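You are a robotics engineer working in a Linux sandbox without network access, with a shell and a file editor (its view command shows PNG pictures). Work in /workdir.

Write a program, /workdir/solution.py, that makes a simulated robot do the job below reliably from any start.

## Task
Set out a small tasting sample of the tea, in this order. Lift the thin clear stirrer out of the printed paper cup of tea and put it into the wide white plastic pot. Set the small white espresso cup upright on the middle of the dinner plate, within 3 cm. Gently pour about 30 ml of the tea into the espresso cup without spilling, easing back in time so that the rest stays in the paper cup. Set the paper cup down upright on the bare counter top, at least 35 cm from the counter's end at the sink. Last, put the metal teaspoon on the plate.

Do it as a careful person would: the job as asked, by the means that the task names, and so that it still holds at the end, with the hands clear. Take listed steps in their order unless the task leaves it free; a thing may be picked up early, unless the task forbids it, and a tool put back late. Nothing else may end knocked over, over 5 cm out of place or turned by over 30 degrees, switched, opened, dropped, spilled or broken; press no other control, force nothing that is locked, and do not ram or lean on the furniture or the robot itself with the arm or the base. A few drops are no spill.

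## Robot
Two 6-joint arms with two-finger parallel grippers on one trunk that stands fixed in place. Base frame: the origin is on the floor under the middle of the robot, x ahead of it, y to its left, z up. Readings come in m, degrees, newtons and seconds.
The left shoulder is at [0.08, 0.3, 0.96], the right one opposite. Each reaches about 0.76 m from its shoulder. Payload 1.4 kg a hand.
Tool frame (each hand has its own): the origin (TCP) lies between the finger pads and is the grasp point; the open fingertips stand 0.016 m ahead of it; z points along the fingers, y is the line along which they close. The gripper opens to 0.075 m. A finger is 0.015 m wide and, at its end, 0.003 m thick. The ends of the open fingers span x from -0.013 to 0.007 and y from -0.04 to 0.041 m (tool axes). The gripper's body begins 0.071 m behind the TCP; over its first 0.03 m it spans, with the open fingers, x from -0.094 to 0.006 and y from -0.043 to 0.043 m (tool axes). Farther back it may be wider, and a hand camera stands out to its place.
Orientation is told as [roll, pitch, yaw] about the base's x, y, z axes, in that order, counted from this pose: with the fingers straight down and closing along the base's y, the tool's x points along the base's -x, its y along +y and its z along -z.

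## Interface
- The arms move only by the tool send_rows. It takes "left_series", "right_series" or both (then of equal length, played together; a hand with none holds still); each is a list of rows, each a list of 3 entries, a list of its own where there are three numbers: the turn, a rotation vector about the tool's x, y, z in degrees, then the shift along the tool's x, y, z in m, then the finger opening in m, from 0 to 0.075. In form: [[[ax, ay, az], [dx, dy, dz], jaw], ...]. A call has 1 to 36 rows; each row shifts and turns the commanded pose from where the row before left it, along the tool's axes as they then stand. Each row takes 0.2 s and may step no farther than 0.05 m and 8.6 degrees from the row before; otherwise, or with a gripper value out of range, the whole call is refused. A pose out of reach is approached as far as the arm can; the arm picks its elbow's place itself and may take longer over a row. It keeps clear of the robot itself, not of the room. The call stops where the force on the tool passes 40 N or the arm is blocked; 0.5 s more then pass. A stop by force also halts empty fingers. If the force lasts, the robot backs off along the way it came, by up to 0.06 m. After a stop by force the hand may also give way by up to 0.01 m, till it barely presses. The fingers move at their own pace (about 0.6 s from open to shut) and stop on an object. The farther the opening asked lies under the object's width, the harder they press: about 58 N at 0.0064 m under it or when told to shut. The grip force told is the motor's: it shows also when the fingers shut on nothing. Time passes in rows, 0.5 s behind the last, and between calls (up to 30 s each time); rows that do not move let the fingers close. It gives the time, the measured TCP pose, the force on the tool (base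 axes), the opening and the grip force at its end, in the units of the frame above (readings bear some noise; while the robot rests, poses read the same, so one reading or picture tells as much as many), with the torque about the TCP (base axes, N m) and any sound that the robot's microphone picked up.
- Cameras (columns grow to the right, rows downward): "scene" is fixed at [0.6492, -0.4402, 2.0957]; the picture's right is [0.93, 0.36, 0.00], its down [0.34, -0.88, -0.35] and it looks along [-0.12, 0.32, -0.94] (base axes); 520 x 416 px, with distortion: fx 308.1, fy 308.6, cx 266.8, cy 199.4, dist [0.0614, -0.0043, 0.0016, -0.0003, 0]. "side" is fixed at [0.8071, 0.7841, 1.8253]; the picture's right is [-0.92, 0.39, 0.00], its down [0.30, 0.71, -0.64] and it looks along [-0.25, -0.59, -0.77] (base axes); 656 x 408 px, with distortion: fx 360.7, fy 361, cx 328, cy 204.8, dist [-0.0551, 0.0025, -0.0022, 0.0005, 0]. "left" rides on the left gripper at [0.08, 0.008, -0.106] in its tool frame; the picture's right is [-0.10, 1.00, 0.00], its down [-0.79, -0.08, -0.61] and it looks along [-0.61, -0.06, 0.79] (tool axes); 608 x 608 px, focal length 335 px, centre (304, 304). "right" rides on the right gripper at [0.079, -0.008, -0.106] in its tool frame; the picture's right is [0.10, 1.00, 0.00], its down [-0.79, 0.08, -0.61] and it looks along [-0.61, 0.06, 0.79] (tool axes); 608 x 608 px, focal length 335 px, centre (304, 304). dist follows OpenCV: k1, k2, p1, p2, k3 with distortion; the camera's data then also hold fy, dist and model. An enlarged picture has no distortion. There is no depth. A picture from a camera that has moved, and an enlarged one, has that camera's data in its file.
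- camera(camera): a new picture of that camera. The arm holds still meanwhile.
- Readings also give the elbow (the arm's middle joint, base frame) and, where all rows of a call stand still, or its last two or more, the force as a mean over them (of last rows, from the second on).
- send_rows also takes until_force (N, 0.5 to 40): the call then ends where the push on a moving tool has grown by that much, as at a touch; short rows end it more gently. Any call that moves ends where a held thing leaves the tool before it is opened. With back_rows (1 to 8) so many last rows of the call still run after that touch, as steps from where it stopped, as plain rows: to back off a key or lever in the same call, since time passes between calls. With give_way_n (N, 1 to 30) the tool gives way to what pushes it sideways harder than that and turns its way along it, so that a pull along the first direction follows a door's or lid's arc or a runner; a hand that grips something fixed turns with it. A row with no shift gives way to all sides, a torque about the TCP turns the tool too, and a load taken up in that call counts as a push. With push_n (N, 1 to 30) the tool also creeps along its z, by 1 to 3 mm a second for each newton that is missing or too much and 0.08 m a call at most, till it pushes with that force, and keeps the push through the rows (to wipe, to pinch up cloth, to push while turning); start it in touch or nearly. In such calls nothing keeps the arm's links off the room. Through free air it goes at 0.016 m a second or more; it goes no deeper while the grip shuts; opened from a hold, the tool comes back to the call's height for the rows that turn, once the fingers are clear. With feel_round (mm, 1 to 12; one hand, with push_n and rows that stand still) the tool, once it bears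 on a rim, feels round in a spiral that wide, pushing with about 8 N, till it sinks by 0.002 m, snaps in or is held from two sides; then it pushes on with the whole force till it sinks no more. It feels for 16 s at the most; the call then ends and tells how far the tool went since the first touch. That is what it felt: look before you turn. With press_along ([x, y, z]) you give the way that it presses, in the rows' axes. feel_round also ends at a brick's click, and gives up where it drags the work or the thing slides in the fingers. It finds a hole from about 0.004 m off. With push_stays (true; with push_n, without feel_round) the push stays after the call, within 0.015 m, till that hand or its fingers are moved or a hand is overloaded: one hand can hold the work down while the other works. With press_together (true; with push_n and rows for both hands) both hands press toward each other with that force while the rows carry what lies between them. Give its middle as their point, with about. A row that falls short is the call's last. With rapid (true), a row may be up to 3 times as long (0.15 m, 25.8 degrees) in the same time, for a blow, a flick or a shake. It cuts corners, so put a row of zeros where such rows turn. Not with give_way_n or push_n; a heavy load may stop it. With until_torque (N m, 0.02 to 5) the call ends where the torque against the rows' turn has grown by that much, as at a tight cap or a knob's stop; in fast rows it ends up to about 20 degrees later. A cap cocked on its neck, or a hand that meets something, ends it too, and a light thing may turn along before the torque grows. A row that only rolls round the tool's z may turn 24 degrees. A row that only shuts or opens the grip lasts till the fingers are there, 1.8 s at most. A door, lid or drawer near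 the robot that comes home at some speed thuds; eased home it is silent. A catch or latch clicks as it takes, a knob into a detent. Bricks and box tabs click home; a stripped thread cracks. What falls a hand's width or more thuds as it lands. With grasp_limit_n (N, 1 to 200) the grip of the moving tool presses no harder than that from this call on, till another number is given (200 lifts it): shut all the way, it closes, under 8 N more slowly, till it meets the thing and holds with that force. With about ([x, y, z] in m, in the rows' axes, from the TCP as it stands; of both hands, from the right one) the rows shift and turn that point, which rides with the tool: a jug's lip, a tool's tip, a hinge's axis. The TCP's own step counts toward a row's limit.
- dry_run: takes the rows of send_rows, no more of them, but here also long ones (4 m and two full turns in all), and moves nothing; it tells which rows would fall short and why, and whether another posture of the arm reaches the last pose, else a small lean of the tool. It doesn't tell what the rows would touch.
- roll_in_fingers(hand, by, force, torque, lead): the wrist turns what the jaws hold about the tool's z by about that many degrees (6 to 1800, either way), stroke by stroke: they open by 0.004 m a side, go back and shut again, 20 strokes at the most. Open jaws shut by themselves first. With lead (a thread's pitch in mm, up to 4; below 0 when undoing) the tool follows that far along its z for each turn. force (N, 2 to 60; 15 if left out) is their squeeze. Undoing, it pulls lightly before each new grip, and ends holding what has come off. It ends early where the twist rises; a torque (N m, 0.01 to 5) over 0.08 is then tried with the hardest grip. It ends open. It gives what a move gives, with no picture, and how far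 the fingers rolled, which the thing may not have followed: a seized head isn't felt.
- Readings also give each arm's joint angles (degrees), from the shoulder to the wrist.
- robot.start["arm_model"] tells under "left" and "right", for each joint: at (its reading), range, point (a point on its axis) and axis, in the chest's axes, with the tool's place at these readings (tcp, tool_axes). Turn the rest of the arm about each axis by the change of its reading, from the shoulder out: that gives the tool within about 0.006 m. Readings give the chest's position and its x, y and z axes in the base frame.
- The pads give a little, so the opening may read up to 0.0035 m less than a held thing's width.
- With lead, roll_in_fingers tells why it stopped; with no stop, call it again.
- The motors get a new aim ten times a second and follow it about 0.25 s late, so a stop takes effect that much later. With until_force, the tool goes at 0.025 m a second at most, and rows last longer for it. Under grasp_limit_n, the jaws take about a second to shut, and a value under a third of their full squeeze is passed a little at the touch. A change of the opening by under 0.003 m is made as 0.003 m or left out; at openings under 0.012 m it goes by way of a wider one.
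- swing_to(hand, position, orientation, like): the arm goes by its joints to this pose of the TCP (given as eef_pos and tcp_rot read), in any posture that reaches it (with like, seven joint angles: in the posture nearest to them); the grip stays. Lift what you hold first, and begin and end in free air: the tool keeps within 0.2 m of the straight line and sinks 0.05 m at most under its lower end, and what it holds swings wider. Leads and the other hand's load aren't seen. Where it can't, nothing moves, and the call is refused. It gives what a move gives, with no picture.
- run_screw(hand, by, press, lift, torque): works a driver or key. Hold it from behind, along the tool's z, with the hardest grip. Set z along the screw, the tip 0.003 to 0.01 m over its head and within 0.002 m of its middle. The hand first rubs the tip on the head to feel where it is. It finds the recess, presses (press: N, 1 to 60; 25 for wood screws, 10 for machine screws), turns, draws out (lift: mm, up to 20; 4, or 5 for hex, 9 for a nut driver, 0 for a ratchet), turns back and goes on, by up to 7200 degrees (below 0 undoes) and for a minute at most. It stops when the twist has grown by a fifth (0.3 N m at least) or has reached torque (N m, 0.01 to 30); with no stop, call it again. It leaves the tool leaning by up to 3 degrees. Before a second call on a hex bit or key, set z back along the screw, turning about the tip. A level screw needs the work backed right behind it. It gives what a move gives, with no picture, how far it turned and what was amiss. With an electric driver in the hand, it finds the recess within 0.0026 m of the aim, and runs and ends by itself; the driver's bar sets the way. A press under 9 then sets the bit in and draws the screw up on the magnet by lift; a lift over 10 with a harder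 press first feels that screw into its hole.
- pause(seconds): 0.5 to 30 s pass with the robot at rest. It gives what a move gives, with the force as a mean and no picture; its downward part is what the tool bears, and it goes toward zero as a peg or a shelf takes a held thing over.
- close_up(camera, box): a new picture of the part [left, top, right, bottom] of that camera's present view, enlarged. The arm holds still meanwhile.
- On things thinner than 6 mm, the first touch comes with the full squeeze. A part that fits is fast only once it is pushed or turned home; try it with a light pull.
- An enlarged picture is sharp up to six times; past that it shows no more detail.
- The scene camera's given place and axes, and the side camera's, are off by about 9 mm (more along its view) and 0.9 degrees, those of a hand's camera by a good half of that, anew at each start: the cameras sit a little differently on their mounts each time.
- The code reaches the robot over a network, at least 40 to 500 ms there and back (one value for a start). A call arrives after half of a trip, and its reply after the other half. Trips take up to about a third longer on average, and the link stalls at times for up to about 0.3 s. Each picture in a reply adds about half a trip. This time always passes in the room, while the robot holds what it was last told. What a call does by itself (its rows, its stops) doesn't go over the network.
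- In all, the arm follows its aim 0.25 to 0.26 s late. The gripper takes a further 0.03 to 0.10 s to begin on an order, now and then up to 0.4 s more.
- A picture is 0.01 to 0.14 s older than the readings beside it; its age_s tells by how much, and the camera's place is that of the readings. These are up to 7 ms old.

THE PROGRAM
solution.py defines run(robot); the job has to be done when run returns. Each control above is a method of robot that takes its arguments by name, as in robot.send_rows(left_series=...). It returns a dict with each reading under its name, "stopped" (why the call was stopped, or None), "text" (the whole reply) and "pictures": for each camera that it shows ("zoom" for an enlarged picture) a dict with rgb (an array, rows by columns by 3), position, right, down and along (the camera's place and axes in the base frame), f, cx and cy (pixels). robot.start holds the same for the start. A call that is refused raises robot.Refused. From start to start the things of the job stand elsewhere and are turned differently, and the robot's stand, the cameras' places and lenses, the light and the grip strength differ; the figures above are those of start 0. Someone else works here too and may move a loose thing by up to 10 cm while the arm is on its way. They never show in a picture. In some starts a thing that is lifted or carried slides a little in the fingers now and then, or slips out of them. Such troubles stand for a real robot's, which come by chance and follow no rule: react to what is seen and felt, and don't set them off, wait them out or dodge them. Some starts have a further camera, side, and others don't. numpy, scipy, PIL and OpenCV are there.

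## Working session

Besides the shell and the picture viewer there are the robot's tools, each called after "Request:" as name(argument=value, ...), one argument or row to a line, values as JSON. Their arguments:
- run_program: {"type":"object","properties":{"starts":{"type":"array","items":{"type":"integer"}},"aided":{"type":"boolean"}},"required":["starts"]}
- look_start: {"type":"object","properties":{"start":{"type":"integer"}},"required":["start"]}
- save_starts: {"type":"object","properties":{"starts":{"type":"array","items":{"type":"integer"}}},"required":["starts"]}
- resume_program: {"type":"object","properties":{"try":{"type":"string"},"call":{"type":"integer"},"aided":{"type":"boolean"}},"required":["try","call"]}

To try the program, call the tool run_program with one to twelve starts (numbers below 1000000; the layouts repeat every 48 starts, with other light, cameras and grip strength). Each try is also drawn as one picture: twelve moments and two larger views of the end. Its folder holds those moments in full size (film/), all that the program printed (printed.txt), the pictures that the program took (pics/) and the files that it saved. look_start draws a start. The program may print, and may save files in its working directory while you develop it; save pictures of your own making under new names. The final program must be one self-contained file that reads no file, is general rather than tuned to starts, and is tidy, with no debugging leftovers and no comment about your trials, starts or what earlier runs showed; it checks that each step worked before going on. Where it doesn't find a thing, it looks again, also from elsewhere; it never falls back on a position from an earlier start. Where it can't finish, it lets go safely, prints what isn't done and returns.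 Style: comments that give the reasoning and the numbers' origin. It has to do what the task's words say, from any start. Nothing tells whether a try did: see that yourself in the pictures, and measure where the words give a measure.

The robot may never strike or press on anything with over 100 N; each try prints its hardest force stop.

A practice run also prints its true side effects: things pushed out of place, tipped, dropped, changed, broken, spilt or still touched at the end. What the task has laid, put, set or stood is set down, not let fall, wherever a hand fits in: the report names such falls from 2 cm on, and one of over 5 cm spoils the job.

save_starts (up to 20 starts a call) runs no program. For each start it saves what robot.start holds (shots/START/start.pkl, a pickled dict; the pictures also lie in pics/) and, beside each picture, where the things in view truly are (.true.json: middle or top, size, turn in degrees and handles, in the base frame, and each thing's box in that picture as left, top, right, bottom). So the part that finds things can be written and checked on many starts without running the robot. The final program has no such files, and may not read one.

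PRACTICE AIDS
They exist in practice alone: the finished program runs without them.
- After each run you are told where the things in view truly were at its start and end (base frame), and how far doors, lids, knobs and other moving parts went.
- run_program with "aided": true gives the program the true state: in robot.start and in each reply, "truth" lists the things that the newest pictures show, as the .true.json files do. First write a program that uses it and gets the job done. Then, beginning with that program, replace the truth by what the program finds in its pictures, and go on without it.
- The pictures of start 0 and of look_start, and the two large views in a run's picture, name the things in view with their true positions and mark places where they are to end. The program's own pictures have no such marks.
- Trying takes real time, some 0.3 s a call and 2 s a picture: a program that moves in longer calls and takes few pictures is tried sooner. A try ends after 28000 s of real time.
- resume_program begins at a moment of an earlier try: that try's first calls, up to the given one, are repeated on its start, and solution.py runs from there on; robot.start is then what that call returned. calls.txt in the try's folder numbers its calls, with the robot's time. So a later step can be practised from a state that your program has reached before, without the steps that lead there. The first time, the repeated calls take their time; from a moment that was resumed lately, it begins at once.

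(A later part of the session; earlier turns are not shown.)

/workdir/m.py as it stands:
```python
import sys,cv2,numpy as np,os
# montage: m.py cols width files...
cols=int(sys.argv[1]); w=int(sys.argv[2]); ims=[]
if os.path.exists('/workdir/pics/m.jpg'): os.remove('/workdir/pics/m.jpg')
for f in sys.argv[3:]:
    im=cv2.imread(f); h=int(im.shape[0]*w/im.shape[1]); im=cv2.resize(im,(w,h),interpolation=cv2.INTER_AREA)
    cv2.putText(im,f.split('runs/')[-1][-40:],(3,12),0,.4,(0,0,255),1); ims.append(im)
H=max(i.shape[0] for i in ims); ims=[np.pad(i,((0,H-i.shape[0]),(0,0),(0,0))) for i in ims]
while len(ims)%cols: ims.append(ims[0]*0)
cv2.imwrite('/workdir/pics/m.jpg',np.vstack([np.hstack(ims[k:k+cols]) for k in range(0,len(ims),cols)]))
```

View /workdir/pics/m.jpg

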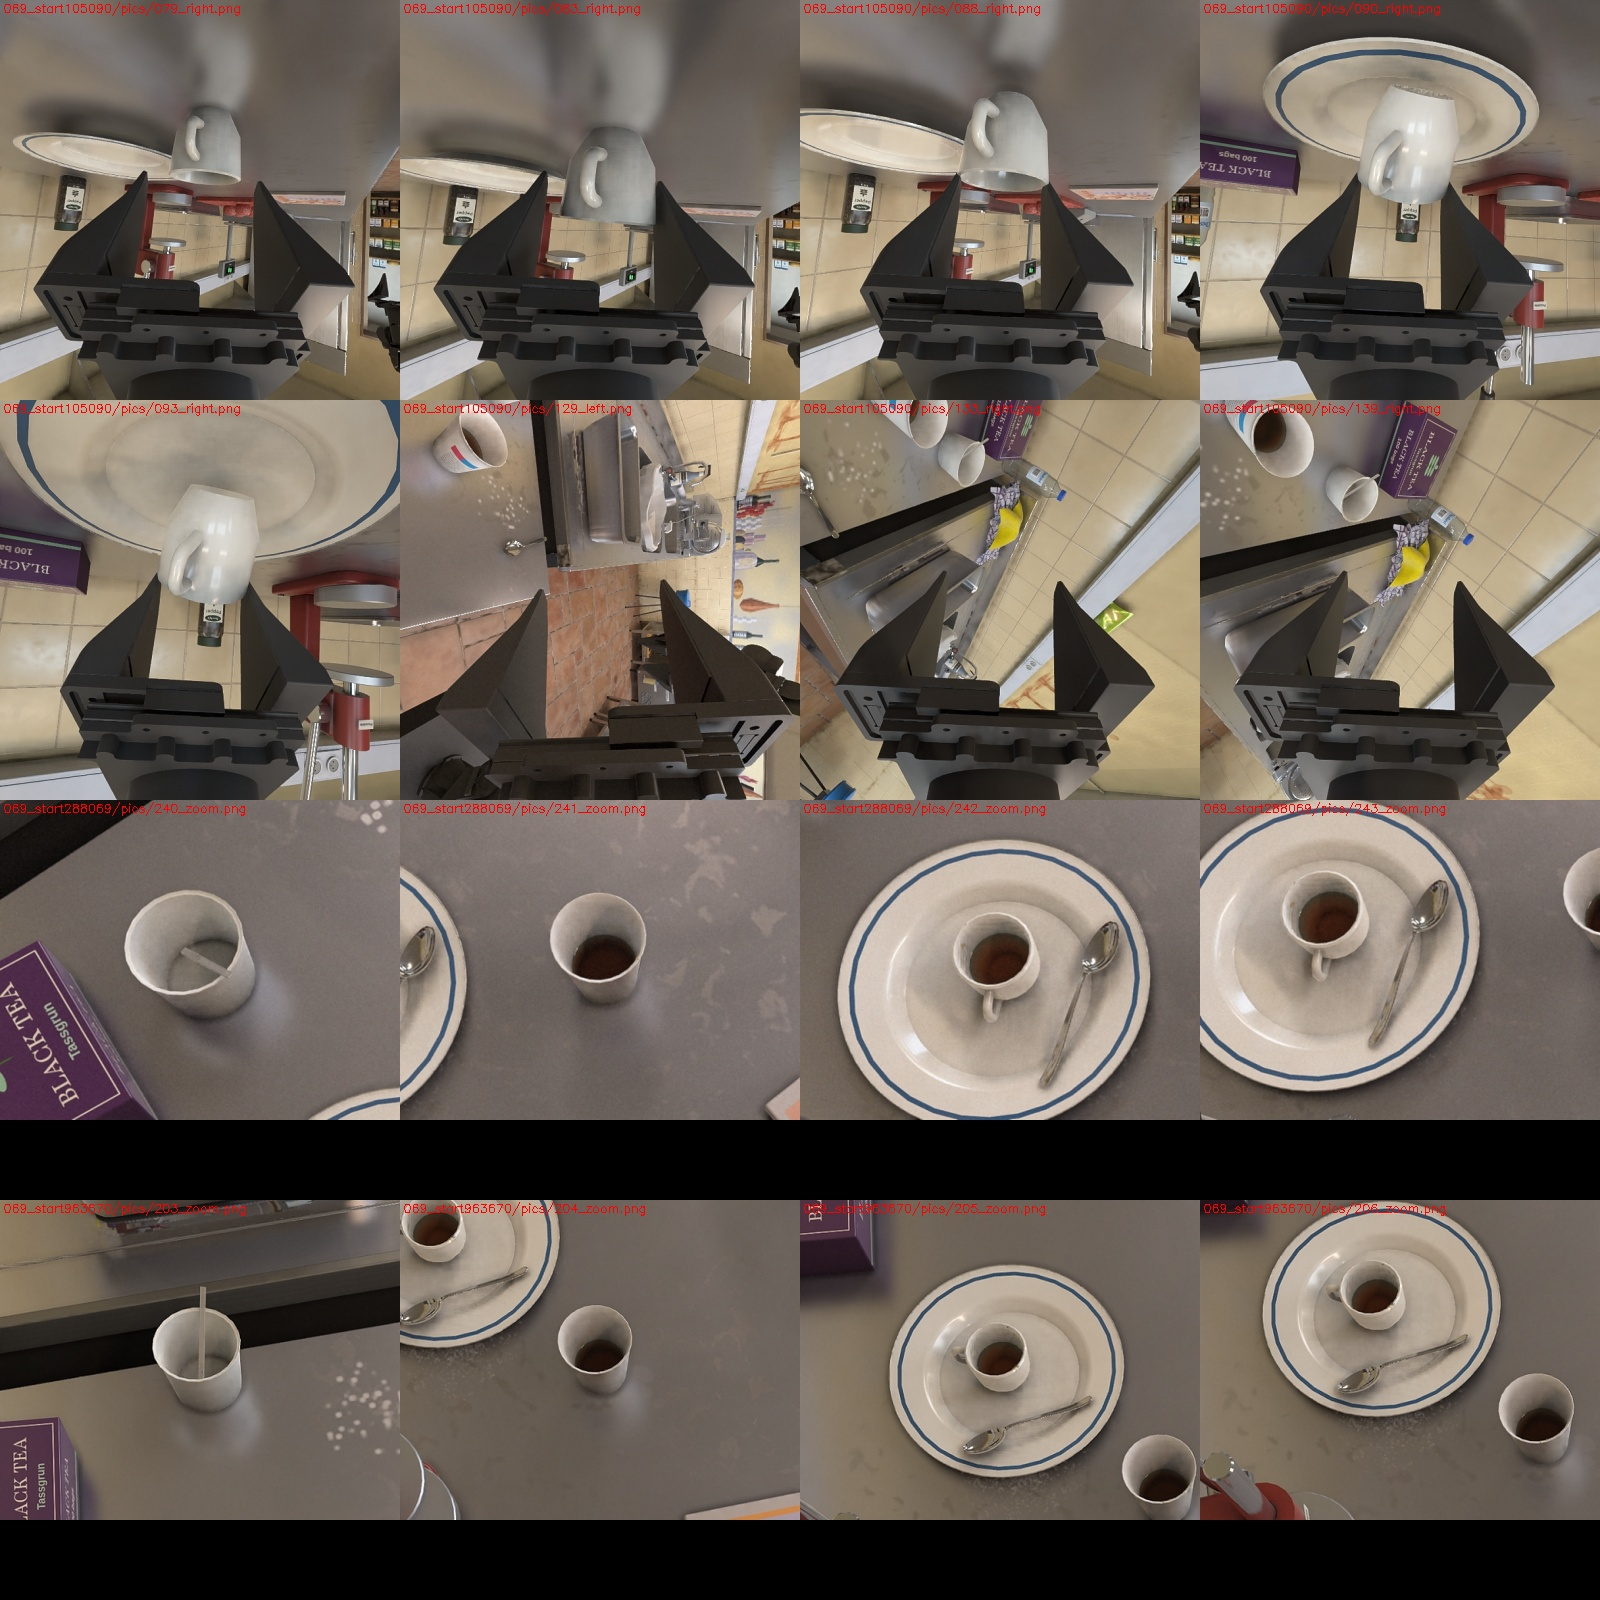

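```bash
cd /workdir && d=runs/069_start288069; sed -n '150,185p' $d/calls.txt | cut -c1-40 | tr '\n' ';'; python m.py 4 400 $d/pics/173_zoom.png $d/pics/182_right.png $d/pics/184_right.png $d/pics/198_zoom.png $d/pics/212_scene.png $d/pics/214_right.png $d/pics/216_right.png $d/pics/226_right.png 2>&1 | tail -1; cmp final_060.py solution.py && cmp solution.py $d/solution.py && echo "solution.py = tested file"
```

```text
150 297.8 s close_up;151 298.5 s camera;152 303.0 s send_rows;153 303.4 s camera;154 306.2 s send_rows;155 306.7 s camera;156 308.6 s send_rows;157 311.1 s send_rows;158 312.7 s send_rows;159 314.3 s send_rows;160 315.9 s send_rows;161 319.5 s send_rows;162 321.7 s send_rows;163 325.2 s send_rows;164 326.5 s send_rows;165 328.4 s send_rows;166 332.4 s send_rows;167 332.8 s close_up;168 333.6 s close_up;169 334.3 s close_up;170 335.1 s close_up;171 335.8 s close_up;172 336.6 s close_up;173 337.3 s close_up;174 338.0 s close_up;175 338.6 s close_up;176 344.2 s close_up;177 345.1 s close_up;178 346.2 s close_up;179 347.3 s close_up;180 348.5 s close_up;181 349.2 s camera;182 354.8 s send_rows;183 355.2 s camera;184 357.9 s send_rows;185 358.4 s camera;AttributeError: 'NoneType' object has no attribute 'shape'
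solution.py = tested file
```

View /workdir/pics/m.jpg

```text
The path /workdir/pics/m.jpg does not exist. Please provide a valid path.
```

```bash
cd /workdir && d=runs/069_start288069; python m.py 4 400 $d/pics/180_scene.png $d/pics/182_right.png $d/pics/184_right.png $d/pics/202_zoom.png $d/pics/212_scene.png $d/pics/214_right.png $d/pics/216_right.png $d/pics/226_right.png; ls pics/m.jpg
```

```text
pics/m.jpg
```

View /workdir/pics/m.jpg

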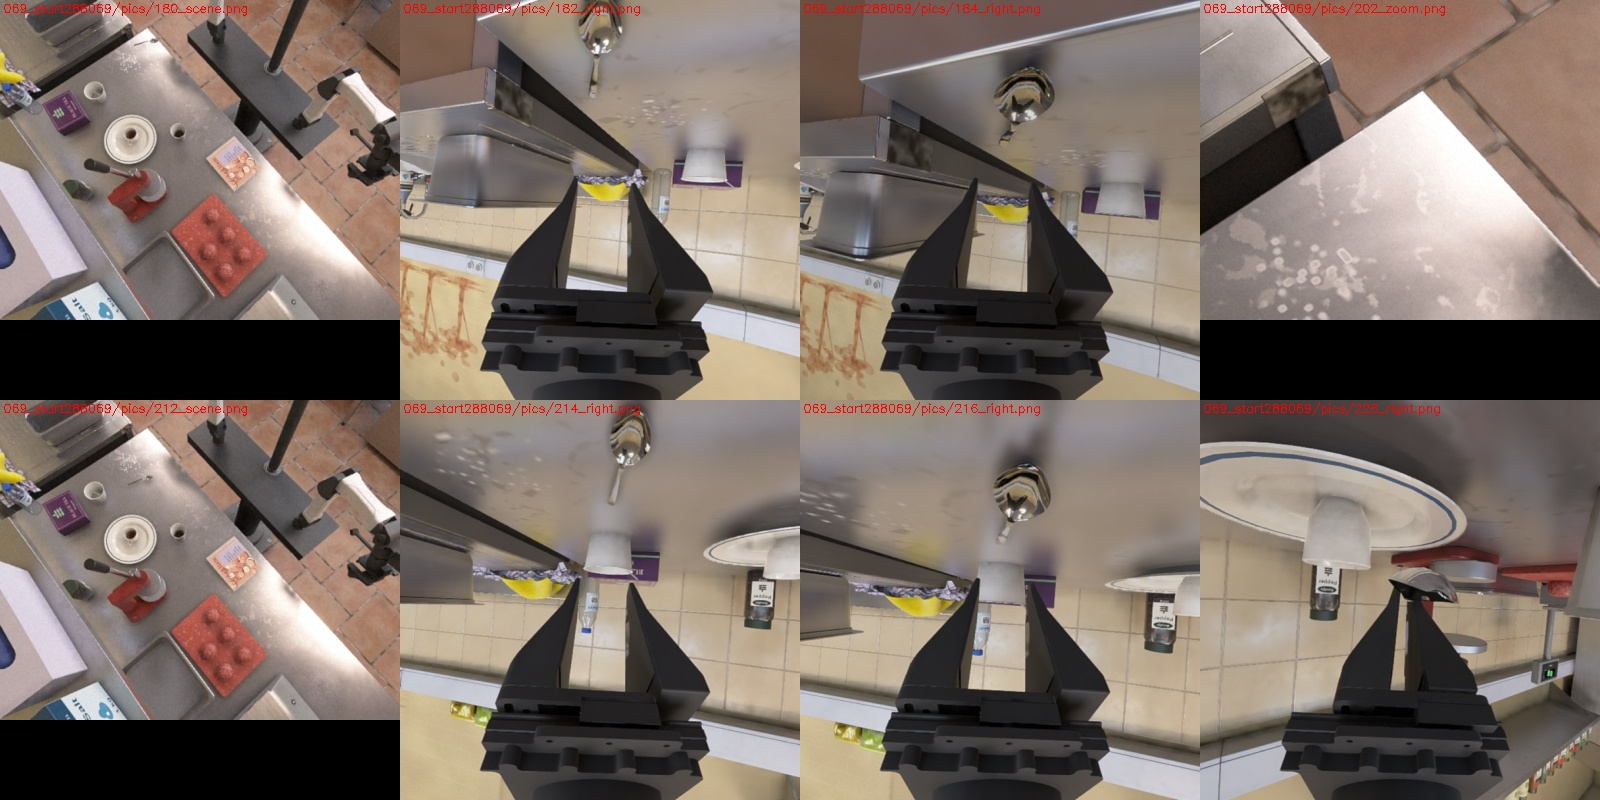

